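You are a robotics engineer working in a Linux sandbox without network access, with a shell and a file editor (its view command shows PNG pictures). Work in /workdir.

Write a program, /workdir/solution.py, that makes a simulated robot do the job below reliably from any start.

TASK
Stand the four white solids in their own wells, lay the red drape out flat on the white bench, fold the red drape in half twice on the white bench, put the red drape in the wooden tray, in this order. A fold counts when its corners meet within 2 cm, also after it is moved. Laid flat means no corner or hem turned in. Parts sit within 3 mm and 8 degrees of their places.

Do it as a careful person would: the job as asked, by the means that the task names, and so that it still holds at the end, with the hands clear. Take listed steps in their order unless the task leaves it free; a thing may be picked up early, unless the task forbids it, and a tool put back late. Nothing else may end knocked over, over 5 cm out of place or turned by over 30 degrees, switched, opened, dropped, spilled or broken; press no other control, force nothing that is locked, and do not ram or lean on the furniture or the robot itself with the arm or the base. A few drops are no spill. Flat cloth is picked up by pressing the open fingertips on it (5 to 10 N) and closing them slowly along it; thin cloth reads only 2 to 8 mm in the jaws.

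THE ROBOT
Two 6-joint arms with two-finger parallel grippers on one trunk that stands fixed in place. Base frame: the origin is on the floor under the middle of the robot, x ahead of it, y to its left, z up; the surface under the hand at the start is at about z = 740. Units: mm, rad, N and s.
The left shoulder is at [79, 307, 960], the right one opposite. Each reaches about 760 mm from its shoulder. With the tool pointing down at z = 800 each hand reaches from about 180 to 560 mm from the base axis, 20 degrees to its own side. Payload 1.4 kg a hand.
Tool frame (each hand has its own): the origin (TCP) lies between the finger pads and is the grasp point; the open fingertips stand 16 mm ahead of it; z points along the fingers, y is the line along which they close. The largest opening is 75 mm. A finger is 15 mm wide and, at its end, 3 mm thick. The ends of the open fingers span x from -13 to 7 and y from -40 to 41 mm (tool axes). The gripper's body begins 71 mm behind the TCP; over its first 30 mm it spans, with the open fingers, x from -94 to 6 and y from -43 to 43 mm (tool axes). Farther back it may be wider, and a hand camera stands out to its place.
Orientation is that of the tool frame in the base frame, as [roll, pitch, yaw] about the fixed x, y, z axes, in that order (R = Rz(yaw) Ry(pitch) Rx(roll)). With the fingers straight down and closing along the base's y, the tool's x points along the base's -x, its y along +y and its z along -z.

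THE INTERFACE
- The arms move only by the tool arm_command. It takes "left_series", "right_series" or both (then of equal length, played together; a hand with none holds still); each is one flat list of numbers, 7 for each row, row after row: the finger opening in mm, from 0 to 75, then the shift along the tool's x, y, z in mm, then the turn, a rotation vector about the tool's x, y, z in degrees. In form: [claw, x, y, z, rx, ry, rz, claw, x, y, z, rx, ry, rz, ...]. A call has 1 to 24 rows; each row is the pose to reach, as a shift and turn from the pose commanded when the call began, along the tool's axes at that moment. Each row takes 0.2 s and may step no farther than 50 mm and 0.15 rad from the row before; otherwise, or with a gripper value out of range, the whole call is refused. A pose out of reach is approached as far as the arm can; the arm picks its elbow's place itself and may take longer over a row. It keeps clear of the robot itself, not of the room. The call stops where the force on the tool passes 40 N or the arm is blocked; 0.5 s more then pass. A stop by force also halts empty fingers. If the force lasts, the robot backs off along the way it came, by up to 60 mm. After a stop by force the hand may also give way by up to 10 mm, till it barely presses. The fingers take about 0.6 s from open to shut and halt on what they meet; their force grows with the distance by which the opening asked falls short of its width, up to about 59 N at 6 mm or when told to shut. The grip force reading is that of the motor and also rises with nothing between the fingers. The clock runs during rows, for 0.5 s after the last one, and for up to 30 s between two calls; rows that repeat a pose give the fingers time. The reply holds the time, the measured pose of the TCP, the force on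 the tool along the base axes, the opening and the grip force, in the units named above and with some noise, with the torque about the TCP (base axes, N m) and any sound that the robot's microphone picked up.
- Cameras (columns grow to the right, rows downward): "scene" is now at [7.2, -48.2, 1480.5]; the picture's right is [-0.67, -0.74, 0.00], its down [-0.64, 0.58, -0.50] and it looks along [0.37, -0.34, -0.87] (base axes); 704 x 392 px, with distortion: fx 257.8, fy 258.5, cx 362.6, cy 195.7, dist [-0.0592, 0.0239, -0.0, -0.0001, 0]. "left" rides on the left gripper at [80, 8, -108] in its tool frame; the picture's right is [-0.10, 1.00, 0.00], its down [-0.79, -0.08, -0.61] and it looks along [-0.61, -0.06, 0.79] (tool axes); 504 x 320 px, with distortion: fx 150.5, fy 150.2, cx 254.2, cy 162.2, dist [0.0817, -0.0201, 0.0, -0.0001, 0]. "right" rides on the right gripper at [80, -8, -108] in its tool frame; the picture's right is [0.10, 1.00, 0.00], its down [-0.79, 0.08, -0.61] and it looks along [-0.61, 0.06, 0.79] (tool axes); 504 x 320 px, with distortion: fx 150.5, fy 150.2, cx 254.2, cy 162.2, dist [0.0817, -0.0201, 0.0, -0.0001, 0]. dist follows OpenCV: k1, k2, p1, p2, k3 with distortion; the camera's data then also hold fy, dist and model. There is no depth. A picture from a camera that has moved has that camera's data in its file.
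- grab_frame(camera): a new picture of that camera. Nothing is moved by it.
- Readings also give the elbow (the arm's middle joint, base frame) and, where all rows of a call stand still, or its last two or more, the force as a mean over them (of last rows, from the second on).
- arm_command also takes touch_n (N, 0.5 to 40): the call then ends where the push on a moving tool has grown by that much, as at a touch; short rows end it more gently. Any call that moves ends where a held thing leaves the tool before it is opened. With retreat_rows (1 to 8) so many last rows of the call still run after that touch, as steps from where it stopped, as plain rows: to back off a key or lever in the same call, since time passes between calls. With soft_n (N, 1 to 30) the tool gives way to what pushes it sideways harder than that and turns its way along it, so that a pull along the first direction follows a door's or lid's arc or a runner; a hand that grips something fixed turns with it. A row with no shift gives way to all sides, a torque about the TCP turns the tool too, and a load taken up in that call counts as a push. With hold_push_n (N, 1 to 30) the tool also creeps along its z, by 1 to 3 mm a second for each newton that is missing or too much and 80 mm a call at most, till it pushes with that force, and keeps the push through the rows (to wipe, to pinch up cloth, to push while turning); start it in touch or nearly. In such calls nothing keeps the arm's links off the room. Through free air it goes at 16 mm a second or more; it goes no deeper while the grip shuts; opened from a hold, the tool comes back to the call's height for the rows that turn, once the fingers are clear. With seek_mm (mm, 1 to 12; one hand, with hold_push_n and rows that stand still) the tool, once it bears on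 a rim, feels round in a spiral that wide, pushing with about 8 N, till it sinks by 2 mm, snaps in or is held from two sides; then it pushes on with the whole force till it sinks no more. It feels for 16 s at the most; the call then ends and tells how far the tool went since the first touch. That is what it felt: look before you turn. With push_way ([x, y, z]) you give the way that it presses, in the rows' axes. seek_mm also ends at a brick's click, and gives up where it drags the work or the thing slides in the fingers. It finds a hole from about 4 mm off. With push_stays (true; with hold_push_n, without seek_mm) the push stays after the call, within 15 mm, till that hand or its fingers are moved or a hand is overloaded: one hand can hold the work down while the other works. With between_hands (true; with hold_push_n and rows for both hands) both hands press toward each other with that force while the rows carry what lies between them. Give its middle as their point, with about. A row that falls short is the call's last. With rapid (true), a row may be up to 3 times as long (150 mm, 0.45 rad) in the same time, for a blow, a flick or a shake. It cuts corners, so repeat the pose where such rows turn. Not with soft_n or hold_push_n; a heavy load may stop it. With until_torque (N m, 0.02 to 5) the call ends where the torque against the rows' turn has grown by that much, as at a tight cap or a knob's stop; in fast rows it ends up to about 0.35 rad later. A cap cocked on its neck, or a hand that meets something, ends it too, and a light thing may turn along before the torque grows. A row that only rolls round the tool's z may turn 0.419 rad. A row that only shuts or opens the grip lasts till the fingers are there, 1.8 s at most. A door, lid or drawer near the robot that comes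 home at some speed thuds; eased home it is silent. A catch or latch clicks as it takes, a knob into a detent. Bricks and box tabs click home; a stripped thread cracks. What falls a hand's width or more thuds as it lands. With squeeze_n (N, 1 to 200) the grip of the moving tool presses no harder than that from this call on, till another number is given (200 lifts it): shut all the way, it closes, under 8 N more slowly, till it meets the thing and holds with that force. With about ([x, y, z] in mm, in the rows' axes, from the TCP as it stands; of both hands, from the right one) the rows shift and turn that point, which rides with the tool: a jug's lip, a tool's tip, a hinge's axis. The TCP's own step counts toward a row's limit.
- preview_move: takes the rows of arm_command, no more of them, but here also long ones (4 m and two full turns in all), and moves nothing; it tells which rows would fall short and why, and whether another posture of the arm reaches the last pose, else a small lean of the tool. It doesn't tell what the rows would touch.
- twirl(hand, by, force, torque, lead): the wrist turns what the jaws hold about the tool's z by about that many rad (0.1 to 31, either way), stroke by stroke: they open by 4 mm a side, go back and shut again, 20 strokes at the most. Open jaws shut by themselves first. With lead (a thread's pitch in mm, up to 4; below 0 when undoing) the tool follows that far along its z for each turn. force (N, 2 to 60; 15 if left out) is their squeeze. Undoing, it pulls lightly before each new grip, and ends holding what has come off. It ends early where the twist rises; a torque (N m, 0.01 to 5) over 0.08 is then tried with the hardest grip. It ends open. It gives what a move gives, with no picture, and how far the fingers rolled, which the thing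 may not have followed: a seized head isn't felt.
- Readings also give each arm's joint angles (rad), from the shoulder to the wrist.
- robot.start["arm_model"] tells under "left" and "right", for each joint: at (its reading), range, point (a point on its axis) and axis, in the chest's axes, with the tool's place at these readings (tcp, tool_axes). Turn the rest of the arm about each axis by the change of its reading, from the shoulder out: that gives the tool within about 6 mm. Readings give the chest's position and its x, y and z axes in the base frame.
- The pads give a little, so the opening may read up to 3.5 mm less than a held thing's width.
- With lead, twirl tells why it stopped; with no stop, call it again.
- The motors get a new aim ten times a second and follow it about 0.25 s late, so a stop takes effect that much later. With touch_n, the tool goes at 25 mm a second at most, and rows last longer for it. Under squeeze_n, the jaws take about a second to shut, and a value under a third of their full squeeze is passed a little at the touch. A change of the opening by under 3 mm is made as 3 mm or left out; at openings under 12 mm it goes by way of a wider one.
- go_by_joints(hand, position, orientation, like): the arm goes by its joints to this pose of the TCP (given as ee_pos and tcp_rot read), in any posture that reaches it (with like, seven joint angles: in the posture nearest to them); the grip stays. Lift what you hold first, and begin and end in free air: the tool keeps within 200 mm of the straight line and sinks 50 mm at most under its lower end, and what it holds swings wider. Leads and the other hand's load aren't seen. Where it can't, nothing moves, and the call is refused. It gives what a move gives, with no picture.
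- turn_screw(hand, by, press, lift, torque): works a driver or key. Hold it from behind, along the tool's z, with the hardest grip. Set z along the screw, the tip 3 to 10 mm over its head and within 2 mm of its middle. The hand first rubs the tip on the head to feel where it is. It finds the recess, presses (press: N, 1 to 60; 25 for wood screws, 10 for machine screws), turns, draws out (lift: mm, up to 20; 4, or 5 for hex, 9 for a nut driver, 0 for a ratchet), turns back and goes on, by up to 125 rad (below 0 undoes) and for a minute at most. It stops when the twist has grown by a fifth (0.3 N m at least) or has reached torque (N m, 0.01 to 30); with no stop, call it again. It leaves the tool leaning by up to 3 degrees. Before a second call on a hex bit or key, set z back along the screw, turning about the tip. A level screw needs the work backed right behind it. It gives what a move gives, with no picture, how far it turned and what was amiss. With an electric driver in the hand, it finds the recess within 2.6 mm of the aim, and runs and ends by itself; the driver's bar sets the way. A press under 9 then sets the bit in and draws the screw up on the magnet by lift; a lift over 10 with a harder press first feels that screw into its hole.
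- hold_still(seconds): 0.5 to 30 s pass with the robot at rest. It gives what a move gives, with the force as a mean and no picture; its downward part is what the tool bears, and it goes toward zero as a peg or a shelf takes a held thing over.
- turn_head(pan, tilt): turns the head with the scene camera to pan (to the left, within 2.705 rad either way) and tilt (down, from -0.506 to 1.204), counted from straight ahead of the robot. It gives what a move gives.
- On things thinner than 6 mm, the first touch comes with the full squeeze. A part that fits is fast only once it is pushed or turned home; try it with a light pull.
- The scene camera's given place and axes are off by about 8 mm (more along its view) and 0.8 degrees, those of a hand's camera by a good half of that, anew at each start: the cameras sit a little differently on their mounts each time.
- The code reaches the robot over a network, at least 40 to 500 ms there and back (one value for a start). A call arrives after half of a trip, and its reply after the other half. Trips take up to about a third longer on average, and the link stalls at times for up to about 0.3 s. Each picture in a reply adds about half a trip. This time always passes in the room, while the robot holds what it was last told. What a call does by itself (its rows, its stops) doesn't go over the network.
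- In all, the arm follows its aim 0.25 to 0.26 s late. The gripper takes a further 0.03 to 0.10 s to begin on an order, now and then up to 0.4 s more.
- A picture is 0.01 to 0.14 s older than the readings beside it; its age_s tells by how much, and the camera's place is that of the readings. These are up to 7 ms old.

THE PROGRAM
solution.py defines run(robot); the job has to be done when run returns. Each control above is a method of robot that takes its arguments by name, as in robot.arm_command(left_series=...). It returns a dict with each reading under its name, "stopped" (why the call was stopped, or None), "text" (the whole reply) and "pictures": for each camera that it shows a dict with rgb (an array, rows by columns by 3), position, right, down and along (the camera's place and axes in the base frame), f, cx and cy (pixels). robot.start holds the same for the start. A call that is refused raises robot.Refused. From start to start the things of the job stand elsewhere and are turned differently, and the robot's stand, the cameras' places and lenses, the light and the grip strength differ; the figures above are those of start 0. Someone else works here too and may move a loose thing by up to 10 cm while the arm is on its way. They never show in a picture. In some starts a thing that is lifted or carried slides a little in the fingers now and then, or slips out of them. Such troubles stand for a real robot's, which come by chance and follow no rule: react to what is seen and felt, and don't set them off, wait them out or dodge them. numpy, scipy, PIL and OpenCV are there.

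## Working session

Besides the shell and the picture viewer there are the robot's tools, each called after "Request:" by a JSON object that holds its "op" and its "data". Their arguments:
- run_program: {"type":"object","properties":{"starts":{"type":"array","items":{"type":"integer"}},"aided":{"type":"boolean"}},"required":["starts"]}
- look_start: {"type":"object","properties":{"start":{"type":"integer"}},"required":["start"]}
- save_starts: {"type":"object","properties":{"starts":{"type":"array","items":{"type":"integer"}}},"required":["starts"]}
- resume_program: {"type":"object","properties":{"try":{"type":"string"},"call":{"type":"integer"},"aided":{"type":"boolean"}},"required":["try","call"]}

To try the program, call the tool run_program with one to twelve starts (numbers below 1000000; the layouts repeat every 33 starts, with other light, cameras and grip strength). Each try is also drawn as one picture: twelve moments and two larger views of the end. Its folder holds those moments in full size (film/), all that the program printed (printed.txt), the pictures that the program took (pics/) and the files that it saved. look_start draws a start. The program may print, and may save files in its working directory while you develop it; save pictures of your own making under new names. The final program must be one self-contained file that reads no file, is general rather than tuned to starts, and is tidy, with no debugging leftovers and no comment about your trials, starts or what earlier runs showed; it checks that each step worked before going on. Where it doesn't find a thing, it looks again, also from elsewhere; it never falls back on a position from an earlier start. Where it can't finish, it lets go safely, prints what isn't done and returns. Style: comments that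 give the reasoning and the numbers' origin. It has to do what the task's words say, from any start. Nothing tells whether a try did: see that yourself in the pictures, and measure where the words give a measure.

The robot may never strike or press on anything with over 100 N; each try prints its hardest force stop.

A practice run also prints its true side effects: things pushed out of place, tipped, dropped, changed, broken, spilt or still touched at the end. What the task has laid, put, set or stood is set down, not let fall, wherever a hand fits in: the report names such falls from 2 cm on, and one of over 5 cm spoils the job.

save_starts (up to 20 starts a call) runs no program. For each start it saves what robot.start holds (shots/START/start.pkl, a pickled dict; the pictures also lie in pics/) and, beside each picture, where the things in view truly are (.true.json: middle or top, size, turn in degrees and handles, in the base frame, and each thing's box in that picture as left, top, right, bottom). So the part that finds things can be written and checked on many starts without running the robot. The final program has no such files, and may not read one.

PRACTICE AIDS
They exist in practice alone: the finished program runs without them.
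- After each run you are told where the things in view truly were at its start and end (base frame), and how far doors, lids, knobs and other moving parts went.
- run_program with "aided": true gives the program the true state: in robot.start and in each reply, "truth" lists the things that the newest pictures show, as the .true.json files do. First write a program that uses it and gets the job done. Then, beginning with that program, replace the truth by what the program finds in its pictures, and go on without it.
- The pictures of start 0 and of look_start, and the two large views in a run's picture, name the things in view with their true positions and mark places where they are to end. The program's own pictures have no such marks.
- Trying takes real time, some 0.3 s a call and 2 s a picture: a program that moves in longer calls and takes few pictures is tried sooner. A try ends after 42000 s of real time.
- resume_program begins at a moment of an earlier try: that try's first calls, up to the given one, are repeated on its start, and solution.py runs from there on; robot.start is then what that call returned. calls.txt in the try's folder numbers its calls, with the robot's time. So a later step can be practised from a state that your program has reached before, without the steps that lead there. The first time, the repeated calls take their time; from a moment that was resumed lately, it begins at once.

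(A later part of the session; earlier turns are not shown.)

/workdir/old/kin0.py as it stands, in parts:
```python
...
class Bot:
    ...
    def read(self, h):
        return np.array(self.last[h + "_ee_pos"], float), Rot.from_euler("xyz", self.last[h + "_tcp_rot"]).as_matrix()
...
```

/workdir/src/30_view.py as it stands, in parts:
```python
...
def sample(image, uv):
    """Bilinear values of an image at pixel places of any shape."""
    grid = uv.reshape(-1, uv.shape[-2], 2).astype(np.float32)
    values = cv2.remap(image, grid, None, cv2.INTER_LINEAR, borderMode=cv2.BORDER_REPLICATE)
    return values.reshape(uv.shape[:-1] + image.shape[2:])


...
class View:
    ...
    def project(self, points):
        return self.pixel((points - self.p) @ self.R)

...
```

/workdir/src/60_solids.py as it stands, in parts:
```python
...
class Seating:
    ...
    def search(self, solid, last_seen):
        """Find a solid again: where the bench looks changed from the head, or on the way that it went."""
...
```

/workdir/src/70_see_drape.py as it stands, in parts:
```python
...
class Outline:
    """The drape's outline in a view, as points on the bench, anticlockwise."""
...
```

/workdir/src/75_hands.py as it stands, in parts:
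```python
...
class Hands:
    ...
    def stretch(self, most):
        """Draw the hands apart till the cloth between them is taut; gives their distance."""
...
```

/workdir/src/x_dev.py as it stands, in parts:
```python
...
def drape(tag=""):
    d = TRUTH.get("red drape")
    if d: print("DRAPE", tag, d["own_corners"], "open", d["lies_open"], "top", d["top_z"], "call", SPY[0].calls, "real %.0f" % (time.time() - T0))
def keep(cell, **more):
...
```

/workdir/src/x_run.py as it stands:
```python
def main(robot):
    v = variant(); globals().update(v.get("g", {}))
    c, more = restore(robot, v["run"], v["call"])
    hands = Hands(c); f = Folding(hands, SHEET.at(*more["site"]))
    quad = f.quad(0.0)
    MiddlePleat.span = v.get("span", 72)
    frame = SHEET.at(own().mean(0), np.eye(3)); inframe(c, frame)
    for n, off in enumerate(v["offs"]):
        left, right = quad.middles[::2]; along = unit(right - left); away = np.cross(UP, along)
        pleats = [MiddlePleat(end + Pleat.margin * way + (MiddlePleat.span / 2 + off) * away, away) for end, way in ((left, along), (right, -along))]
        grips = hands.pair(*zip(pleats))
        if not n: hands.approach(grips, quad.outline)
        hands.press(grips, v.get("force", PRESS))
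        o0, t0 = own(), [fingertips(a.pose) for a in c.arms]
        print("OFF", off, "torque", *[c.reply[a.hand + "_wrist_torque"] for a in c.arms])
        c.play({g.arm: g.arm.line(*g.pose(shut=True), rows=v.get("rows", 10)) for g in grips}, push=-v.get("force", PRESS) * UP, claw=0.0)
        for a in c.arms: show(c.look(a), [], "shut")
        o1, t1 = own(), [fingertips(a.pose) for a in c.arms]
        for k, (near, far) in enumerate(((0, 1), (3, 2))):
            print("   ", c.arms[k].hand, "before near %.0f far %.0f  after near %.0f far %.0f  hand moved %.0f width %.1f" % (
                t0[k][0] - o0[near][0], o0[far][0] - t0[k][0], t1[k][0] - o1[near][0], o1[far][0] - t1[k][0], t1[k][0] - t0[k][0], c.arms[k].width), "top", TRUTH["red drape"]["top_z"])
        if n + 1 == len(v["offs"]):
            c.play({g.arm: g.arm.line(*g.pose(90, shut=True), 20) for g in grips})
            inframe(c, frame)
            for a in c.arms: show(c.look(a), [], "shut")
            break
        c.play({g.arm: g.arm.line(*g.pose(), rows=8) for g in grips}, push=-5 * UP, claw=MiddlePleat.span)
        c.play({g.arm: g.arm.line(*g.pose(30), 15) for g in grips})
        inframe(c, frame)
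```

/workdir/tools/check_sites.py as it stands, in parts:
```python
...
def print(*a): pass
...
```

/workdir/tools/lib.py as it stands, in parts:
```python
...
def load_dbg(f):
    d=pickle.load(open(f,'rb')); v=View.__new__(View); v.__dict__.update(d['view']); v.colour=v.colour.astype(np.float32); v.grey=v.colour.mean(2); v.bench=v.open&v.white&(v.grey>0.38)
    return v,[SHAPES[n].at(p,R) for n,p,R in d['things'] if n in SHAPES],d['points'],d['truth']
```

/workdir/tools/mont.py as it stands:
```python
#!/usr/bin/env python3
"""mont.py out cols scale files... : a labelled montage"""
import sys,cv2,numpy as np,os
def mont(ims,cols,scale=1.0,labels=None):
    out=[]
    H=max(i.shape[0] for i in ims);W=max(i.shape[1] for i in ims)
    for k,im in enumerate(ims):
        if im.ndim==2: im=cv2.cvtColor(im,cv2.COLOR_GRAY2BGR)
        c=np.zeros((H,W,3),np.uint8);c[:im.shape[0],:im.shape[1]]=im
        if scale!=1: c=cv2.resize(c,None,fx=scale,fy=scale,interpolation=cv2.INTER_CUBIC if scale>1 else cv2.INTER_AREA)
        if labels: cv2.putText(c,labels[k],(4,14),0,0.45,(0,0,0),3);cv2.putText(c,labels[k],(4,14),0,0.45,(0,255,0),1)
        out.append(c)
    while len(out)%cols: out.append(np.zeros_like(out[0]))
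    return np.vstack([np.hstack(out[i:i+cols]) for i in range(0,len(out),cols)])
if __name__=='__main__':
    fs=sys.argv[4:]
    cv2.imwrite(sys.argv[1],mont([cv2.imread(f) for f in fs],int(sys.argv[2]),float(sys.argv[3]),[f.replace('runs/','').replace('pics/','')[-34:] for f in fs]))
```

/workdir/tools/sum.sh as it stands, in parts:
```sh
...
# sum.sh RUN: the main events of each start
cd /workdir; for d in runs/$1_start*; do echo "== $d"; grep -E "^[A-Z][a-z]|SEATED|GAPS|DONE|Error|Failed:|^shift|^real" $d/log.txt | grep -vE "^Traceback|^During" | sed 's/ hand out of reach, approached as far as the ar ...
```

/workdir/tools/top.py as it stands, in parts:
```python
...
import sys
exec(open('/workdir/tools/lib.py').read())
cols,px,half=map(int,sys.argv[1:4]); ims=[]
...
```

View /workdir/v/a.png

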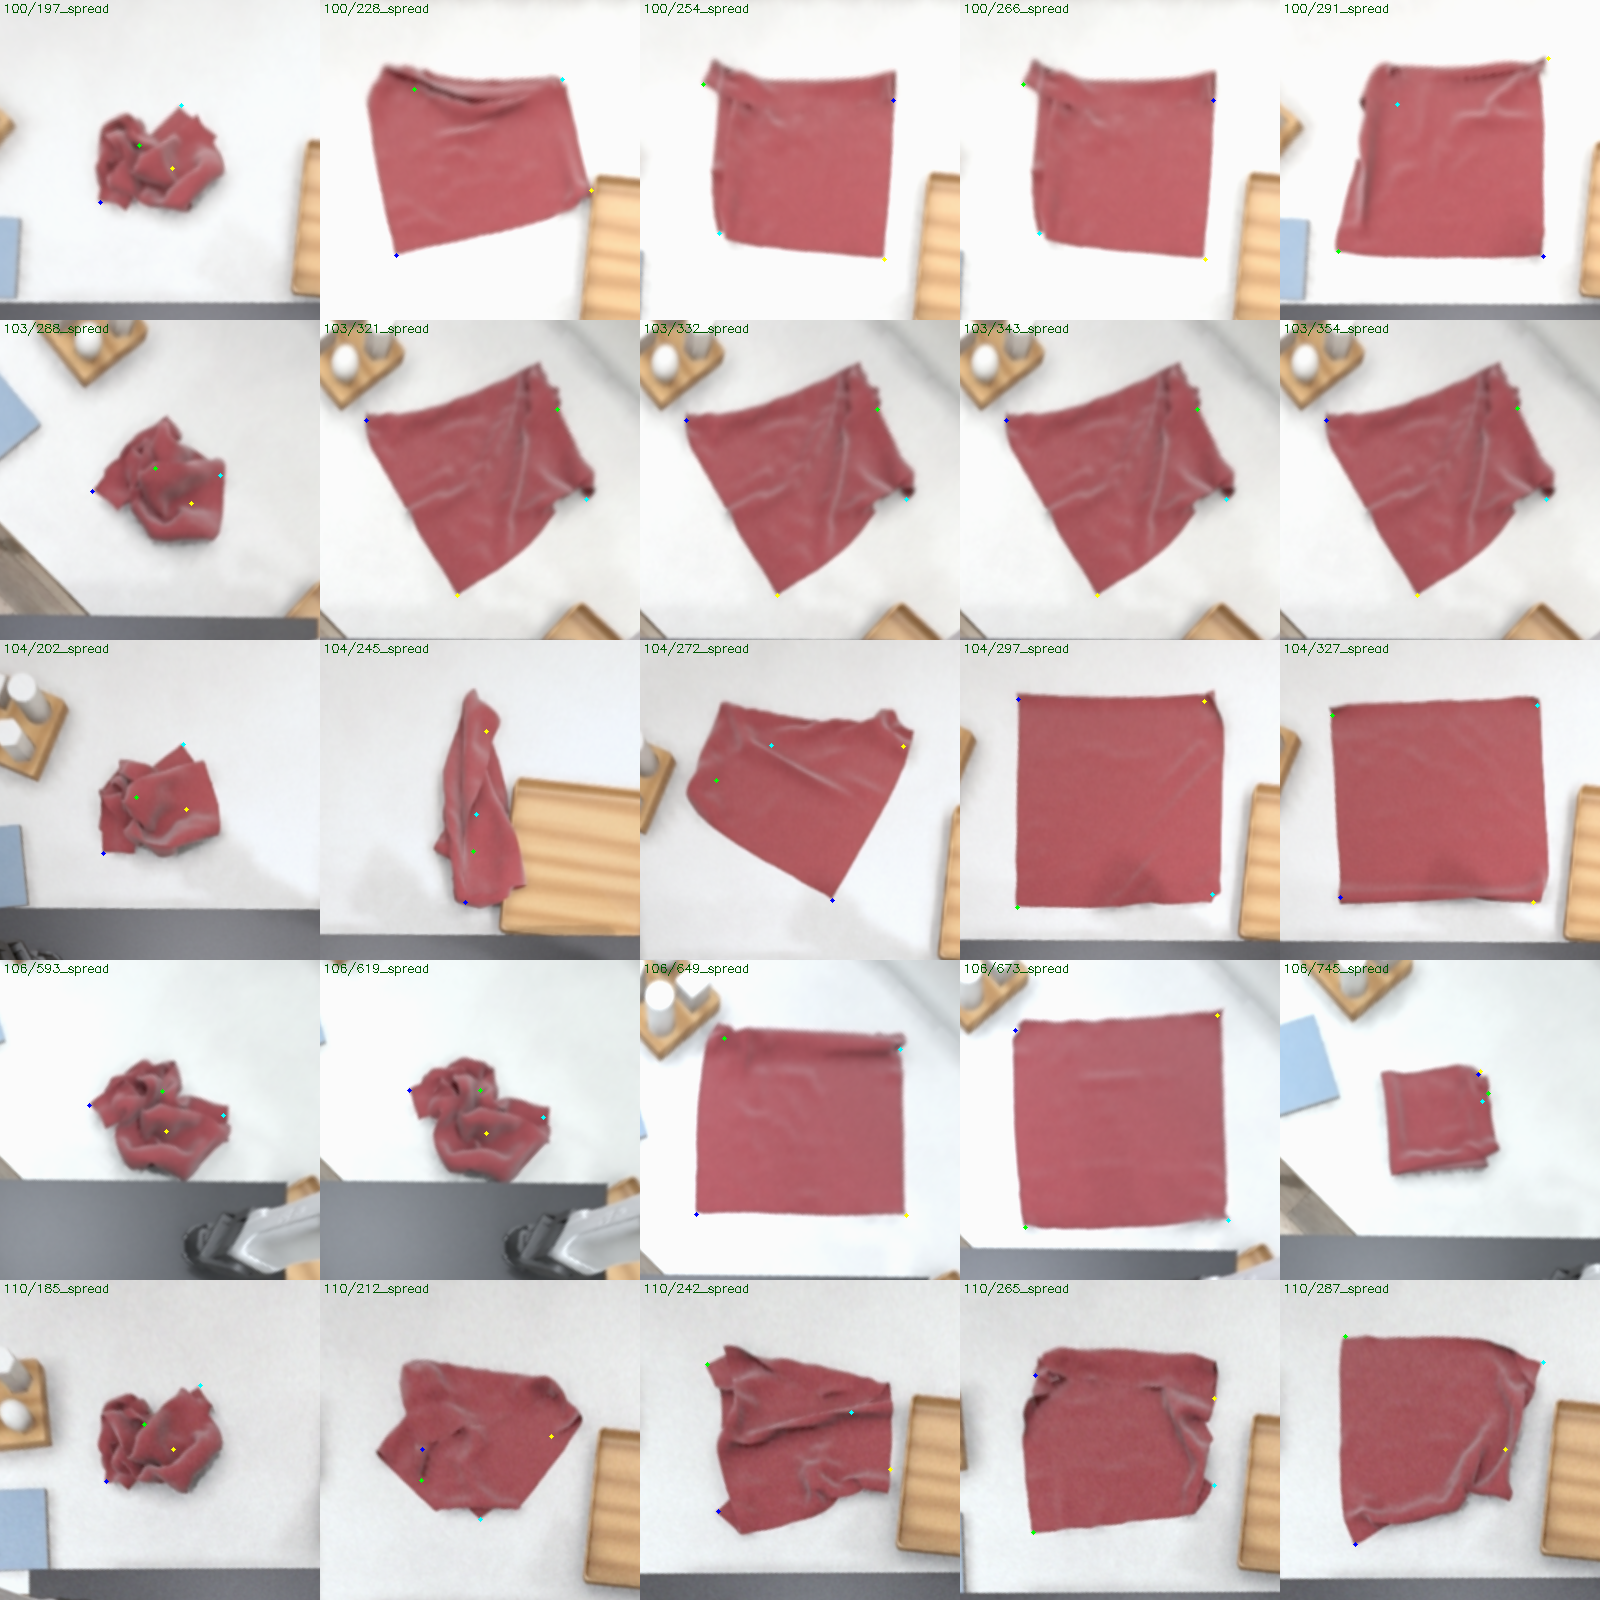

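```bash
cd /workdir && cat > /tmp/g1.py <<'EOF'
exec(open('/workdir/tools/lib.py').read())
import re,os
rows=[]
for d in ['063_start13','063_start28','063_start3','065_start1','065_start21','065_start23','065_start3','066_start100','066_start102','066_start104','067_start100','067_start102','067_start103','067_start104','067_start106','081_start110','081_start111']:
    L=open('runs/'+d+'/log.txt').read()
    parts=L.split('DRAPE spread')[1:]
    fs=sorted(glob.glob('runs/'+d+'/dbg_*spread.pkl'))
    k=0
    while k+1<len(parts) and float(re.search(r'open ([\d.]+)',parts[k+1])[1])<0.29 and 'stretch' not in parts[k]: k+=1
    if k+1>=len(fs): continue
    G=[np.array([float(x) for x in m.split()]+[741]) for m in re.findall(r'agreement [\d.]+ \w+ \[([^\]]*)\]',parts[k])]
    print(d,k,G,re.findall(r'widths.*?\]|stretch.*',parts[k]))
    ims=[]
    for f,half in ((fs[k],180),(fs[k+1],280)):
        v,_,_,T=load_dbg(f); o=np.array(T['red drape']['own_corners'],float); px=260
        P=Outline(v).points; c=(P.max(0)+P.min(0))/2
        g=np.linspace(half,-half,px); GG=np.dstack([*np.meshgrid(g,g,indexing='ij'),np.zeros((px,px))])+c
        im=np.uint8(np.clip(sample(v.colour,v.project(GG))[...,::-1],0,1.15)**.8*225).copy()
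        uv=lambda p:tuple(int(x) for x in ((c-p)[[1,0]]/half+1)*px/2)
        for i,p in enumerate(o): cv2.circle(im,uv(p),3,[(0,255,0),(255,0,0),(0,255,255),(255,255,0)][i],-1)
        if half==180:
            for p in G: cv2.drawMarker(im,uv(p),(255,255,255),cv2.MARKER_CROSS,12,2)
        cv2.putText(im,d,(3,12),0,.4,(0,90,0)); ims.append(im)
    rows.append(np.hstack(ims))
rows+=[rows[0]*0]*(-len(rows)%3)
cv2.imwrite('v/a.png',np.vstack([np.hstack(rows[i:i+3]) for i in range(0,len(rows),3)]))
EOF
python3 /tmp/g1.py
```

```text
063_start13 0 [array([523.3, 220. , 741. ]), array([385., 255., 741.])] ['widths [0, 1.7]', 'widths [1.7]', 'stretch 409 390']
063_start28 0 [array([419., 307., 741.]), array([425.9, 153.3, 741. ])] ['widths [1.9, 1.6]', 'stretch 272 253']
063_start3 0 [array([452.3,  50.9, 741. ]), array([329. ,  21.7, 741. ])] ['widths [1.7, 9.9]', 'stretch 301 279']
065_start1 0 [array([491.7, 246.7, 741. ]), array([509.5, 103.3, 741. ])] ['widths [1.8, 3]', 'stretch 343 319']
065_start21 0 [array([317.5, 180.2, 741. ]), array([381. , -29.4, 741. ])] ['widths [0, 2]', 'widths [2]', 'stretch 379 352']
065_start23 1 [array([536.8, 165.9, 741. ]), array([369.8, 223.4, 741. ])] ['widths [1.8, 2.2]', 'stretch 374 355']
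065_start3 0 [array([333.8, 213. , 741. ]), array([352.4,   4.7, 741. ])] ['widths [0, 7.5]', 'widths [2.2]', 'stretch 370 348']
066_start100 0 [array([493.1, 248.9, 741. ]), array([504.6, 104.5, 741. ])] ['widths [1.9, 6.9]', 'stretch 393 372']
066_start102 1 [array([347.1, 132.5, 741. ]), array([568.8, 100.4, 741. ])] ['widths [2.6, 2.4]', 'stretch 398 383']
066_start104 0 [array([331.1, 238. , 741. ]), array([362.7,  48.4, 741. ])] ['widths [0, 2.1]', 'widths [1.8]', 'stretch 376 358']
067_start100 0 [array([493.7, 249. , 741. ]), array([502.9, 101.6, 741. ])] ['widths [1.8, 2.7]', 'stretch 343 327']
067_start102 0 [array([333.8, 212.9, 741. ]), array([353. ,   3.9, 741. ])] ['widths [0, 2]', 'widths [2.7]', 'stretch 377 359']
067_start103 0 [array([ 420.2, -119.9,  741. ]), array([ 531.8, -231.5,  741. ])] ['widths [1.4, 1.8]', 'stretch 370 352']
067_start104 0 [array([330.7, 239.2, 741. ]), array([362.2,  48.4, 741. ])] ['widths [0.8, 2.3]', 'stretch 571 570']
067_start106 1 [array([ 394.9, -237.8,  741. ]), array([ 306.1, -367.3,  741. ])] ['widths [2, 2]', 'stretch 330 314']
081_start110 0 [array([440.4, 357.3, 741. ]), array([367.1, 219.6, 741. ])] ['widths [2, 2.2]', 'stretch 298 268']
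081_start111 0 [array([ 411., -163.,  741.]), array([ 318.8, -353.2,  741. ])] ['widths [2.3, 1.9]', 'stretch 374 359']
```

View /workdir/v/a.png

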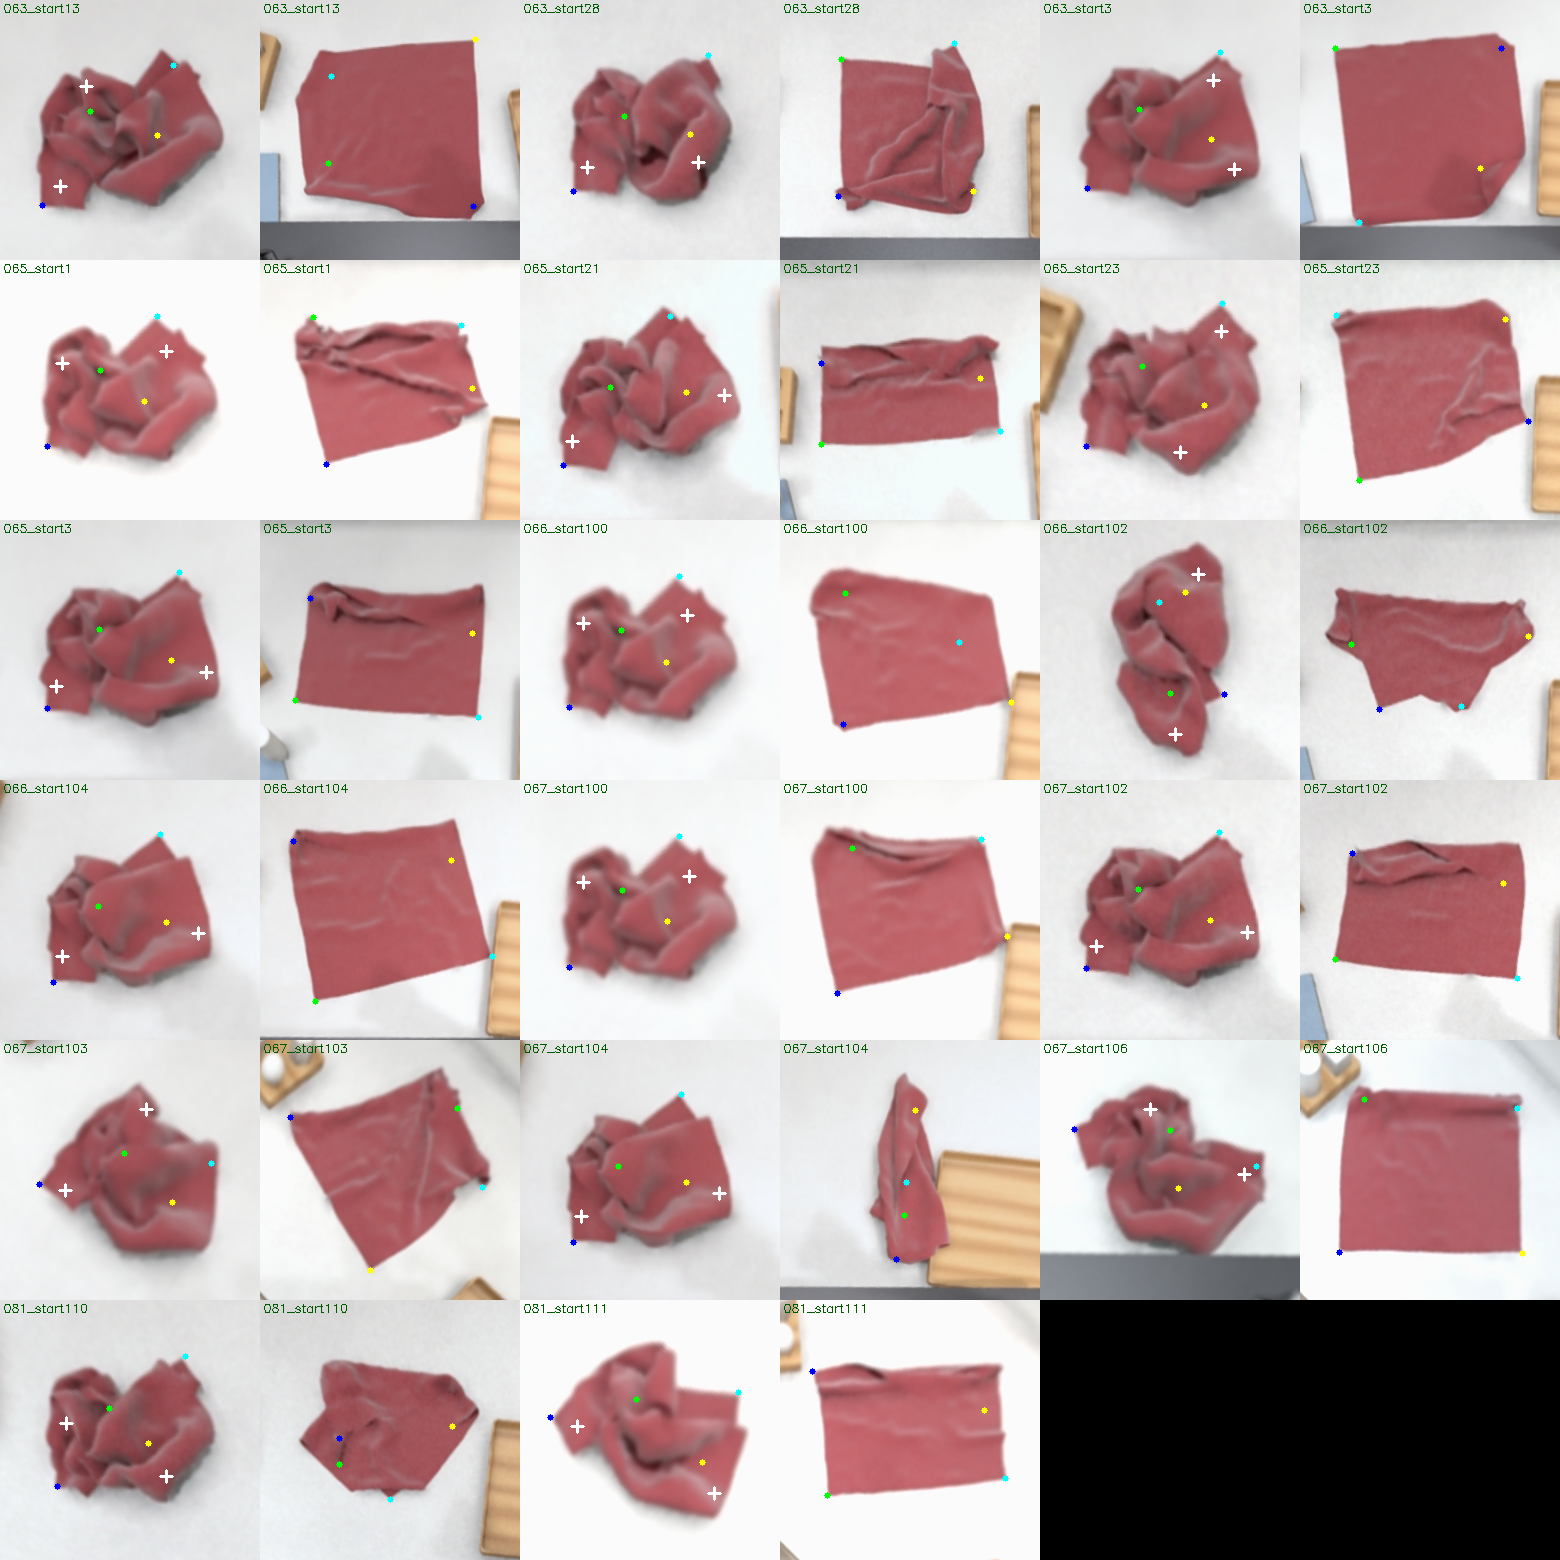

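View /workdir/runs/081_start111/dbg_484_approach.jpg

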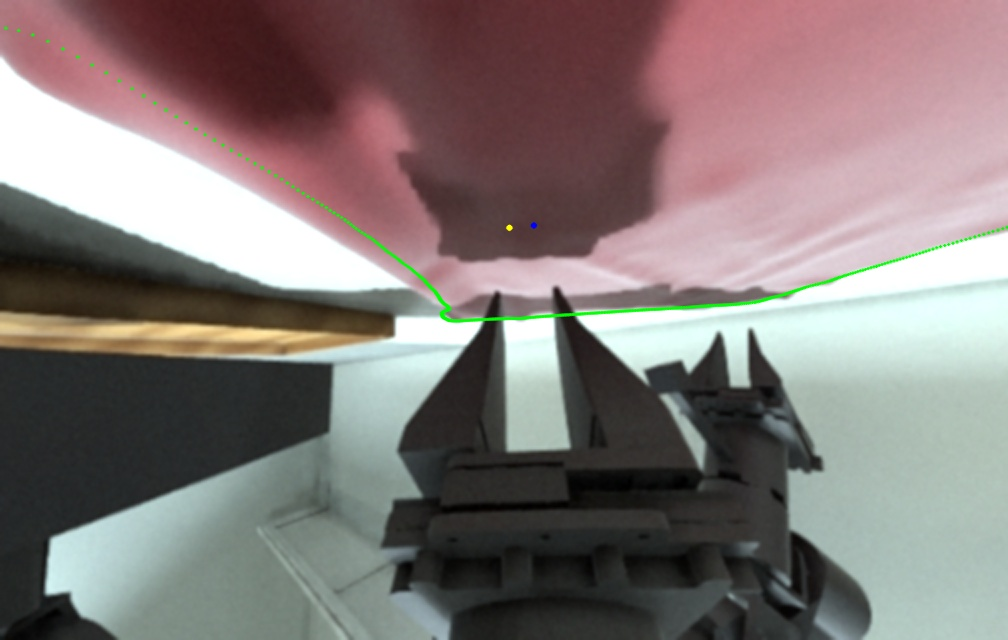

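```bash
cd /workdir
cp -r src old/src_ctx12; cat src/30_view.py; tail -32 src/20_motion.py; cat tools/sub.py tools/sum.sh
```

```text
# ------------------------------------------------------------------ pictures

BRIGHTER = np.array([1.0, 1.0, 1.0]) / 3
LESS_WARM = np.array([-1.0, 0.0, 1.0])
# The outline of a finger as its own hand's camera sees it, from the root of
# the pad over the tip to the back: tool x, y outward from the pad, tool z.
FINGER = np.array([[-43.9, 0.0, -38.0], [-7.6, 0.0, 16.2], [6.5, 0.0, 16.0],
                   [6.5, 1.8, 16.0], [8.5, 5.6, -14.7], [10.6, 17.8, -50.0]])


def sample(image, uv):
    """Bilinear values of an image at pixel places of any shape."""
    grid = uv.reshape(-1, uv.shape[-2], 2).astype(np.float32)
    values = cv2.remap(image, grid, None, cv2.INTER_LINEAR, borderMode=cv2.BORDER_REPLICATE)
    return values.reshape(uv.shape[:-1] + image.shape[2:])


def disc(radius):
    return cv2.getStructuringElement(cv2.MORPH_ELLIPSE, (2 * int(radius) + 1,) * 2)


def fill_hull(mask, uv):
    cv2.fillConvexPoly(mask, cv2.convexHull(np.round(uv * 16).astype(np.int32)), 1, shift=4)


def given_place(picture):
    axes = np.array([picture["right"], picture["down"], picture["along"]], float).T
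    return np.array(picture["position"], float), Rotation.from_matrix(axes).as_matrix()


class Camera:
    """A camera, and how far it sits off the place that is given for it."""

    def __init__(self, name, start, arm=None):
        self.name, self.arm = name, arm
        self.error = np.zeros(6)  # shift and turn in its own axes
        if arm:
            p, R = given_place(start["pictures"][name])
            self.mount = np.array([80.0, -8.0 * SIDE[name], -108.0]), arm.read[1].T @ R
            # Its pictures' places differ from the arm's readings by a constant.
            self.bias = p - arm.read[0] - arm.read[1] @ self.mount[0]

    def set_error(self, error):
        self.error = error

    def corrected(self, p, R):
        return p + R @ self.error[:3], R @ turn_matrix(self.error[3:])


class View:
    """A picture, balanced so that the bench is white, and where it was taken."""

    def __init__(self, camera, picture):
        self.camera, self.given = camera, given_place(picture)
        self.focal = np.float32([picture["f"], picture.get("fy", picture["f"])])
        self.centre = np.float32([picture["cx"], picture["cy"]])
        self.k1, self.k2 = map(float, picture.get("dist", (0, 0))[:2])
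        arm = camera.arm
        if arm:
            R = self.given[1] @ camera.mount[1].T
            p = self.given[0] - camera.bias - R @ camera.mount[0]
            self.q = inverse(arm.hand, p, R) - GEAR_PLAY * arm.drag
            self.width = arm.width
        self.locate()

        rgb = cv2.GaussianBlur(np.asarray(picture["rgb"], np.float32), (0, 0), 0.6)
        pixels = rgb[::4, ::4].reshape(-1, 3)
        pixels = pixels[pixels.max(1) < 250]  # clipped ones have lost their colour cast
        self.colour = rgb / np.median(pixels[pixels.min(1) >= np.percentile(pixels.min(1), 75)], 0)
        self.grey = self.colour.mean(2)
        r, g, b = np.log(cv2.GaussianBlur(self.colour, (0, 0), 0.7) + 0.04).transpose(2, 0, 1)
        # Log colour ratios: the holder and tray are yellower than floor, door and drape.
        self.wood = (r - b > 0.45) & (g - b > 0.22) & (r - g < 0.6)
        self.red = (r - g > 0.4) & (g - b < 0.2) & ~self.wood
        self.pale = self.wood | (r - b > 0.22) & (g - b > 0.42 * (r - b))  # glare leaves wood only its hue
        self.blue = b - r > 0.25
        self.white = (abs(r - b) < 0.25) & (r - g < 0.2) & (self.grey > 0.2)
        self.mask_robot()
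        self.bench = self.open & self.white & (self.grey > 0.38)  # shadows are lighter than that, the hands darker
        self.evidence = {}

    def locate(self):
        """Place the view by the present calibration."""
        arm = self.camera.arm
        if arm:
            p, R = self.tool = arm.tool(self.q + arm.offset)
            shift, turn = self.camera.corrected(*self.camera.mount)
            self.p, self.R = p + R @ shift, R @ turn
        else:
            self.p, self.R = self.camera.corrected(*self.given)

    def mask_robot(self):
        """Set self.open: 1 where neither the own hand nor the robot's plate is in the way."""
        hidden = np.zeros(self.grey.shape, np.uint8)
        if self.camera.arm:
            finger = np.vstack([FINGER, [[11, 21, -68], [-70, 0, -68], [-70, 21, -68]]]) + [0, self.width / 2, 0]
            body = np.array(list(itertools.product((-94, 10), (-50, 50), (-58, -100))))
            for part in (finger, finger * [1, -1, 1], body):
                fill_hull(hidden, self.project(self.tool[0] + part @ self.tool[1].T))
        else:
            corners = np.array(list(itertools.product((-1, 1), repeat=3)))
            fill_hull(hidden, self.project(PLATE_CENTRE + corners * PLATE_HALF))
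        hidden[[0, -1]] = hidden[:, [0, -1]] = 1
        self.open = 1 - cv2.dilate(hidden, disc(3))

    def mask_arm(self, arm):
        """Take an arm out of the open part of a scene view."""
        hidden, ring = np.zeros_like(self.open), np.array([level(angle) for angle in np.arange(8) * np.pi / 4])
        for centre, radius in zip(arm_balls(arm.hand, arm.q), LINK_RADII):
            fill_hull(hidden, self.project(centre + (radius + 15) * ring @ self.R.T))
        self.open &= 1 - hidden

    def stretch(self, x):
        r2 = np.minimum(x[..., :1] ** 2 + x[..., 1:] ** 2, 4.0)
        return 1 + r2 * (self.k1 + self.k2 * r2)

    def pixel(self, local):
        x = local[..., :2] / np.maximum(local[..., 2:], 1)
        return x * self.stretch(x) * self.focal + self.centre

    def project(self, points):
        return self.pixel((points - self.p) @ self.R)

    def on_plane(self, uv, z):
        x = bent = (np.asarray(uv, float) - self.centre) / self.focal
        for _ in range(12):
            x = bent / self.stretch(x)
        ray = np.concatenate([x, np.ones_like(x[..., :1])], -1) @ self.R.T
        return self.p + ray * (z - self.p[2]) / np.minimum(ray[..., 2:], -1e-3)

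    def normals(self, points, along, out):
        """Pixels of edge points, and there the picture's normals on the side of out."""
        uv, ahead, beside = self.project(np.array([points, points + along, points + out]))
        normal = unit((ahead - uv)[:, ::-1] * [1, -1])
        return uv, normal * np.where(((beside - uv) * normal).sum(1) < 0, -1, 1)[:, None]

    def seek_edges(self, uv, normal, contrast, reach):
        """Distance along each normal to the best edge within reach pixels, and its strength.

        contrast is the colour change expected along the normal; None takes any.
        """
        steps = np.arange(-reach - 1, reach + 1.01, 0.5)
        profile = sample(self.colour, uv[:, None] + steps[:, None] * normal[:, None])
        slope = profile[:, 2:] - profile[:, :-2]
        slope = norm(slope) / 3 ** 0.5 if contrast is None else slope @ contrast
        before, here, after, steps = slope[:, :-2], slope[:, 1:-1], slope[:, 2:], steps[2:-2]
        peaks = np.where((here >= before) & (here >= after), here, 0)
        best = np.arange(len(uv)), np.argmax(peaks * np.exp(-(steps / reach) ** 2), 1)
        lean = (after - before)[best] / np.maximum((2 * here - before - after)[best], 1e-6)
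        return steps[best[1]] + 0.25 * np.clip(lean, -1, 1), peaks[best]
        for arm in arms:
            arm.trim = np.zeros(6)
        self.play({arm: arm.line(*pose) for arm, pose in poses.items()}, rest=1)
        self.stay(arms, 3, claw=claw, rest=1)
        self.play({arm: arm.line(p + np.clip(CLEAR_Z + 45 - p[2], 0, LIFT) * UP, step=12)
                   for arm, (p, _) in poses.items()})

    def back_off(self, arms):
        """After a stop: take the hands a little up and to their own sides, as far as they go."""
        for arm in arms:
            arm.forget_aim()
            try:
                self.move(arm, arm.goal[0] + [0, -30 * SIDE[arm.hand], 40], step=8)
            except Stopped as trouble:
                print(f"The {arm.hand} hand is held up: {trouble}")

    def park(self, arms, tries=4):
        """Swing arms, folded short, to their own sides, out of the scene camera's way."""
        poses = {}
        for arm in arms:
            yaw = -SIDE[arm.hand] * np.radians(118)
            place = arm.shoulder + 210 * level(yaw) + 20 * UP
            if norm(arm.goal[0] - place) > 30:
                poses[arm] = place, tool_turn(yaw)
        try:
            if poses:
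                self.travel_all(poses)
        except Stopped:
            if tries == 1:
                raise
            self.back_off(poses)
            self.park(arms, tries - 1)
def sub(f,a,b):
    f='/workdir/src/'+f
    s=open(f).read(); assert s.count(a)==1,(f,a,s.count(a)); open(f,'w').write(s.replace(a,b))
def between(f,a,b,new):
    p='/workdir/src/'+f; s=open(p).read(); i=s.index(a); j=s.index(b,i) if b else len(s)
    open(p,'w').write(s[:i]+new+s[j:])
#!/bin/bash
# sum.sh RUN: the main events of each start
cd /workdir; for d in runs/$1_start*; do echo "== $d"; grep -E "^[A-Z][a-z]|SEATED|GAPS|DONE|Error|Failed:|^shift|^real" $d/log.txt | grep -vE "^Traceback|^During" | sed 's/ hand out of reach, approached as far as the arm can: row [0-9]* (row [0-9]*//; s/stopped in row [0-9]* //; s/the force on the tool passed its limit at//; s/(the readings.*//; s/; the commanded.*//; s/  */ /g; s/Taking the drape anew/anew/' | cut -c1-${2:-130} | uniq | head -${3:-40}; grep -E "DRAPE spread|^GAPS1" $d/log.txt | sed 's/.*open \([0-9.]*\).*/\1/; s/^GAPS1.*/|/' | tr '\n' ' '; echo; done
```

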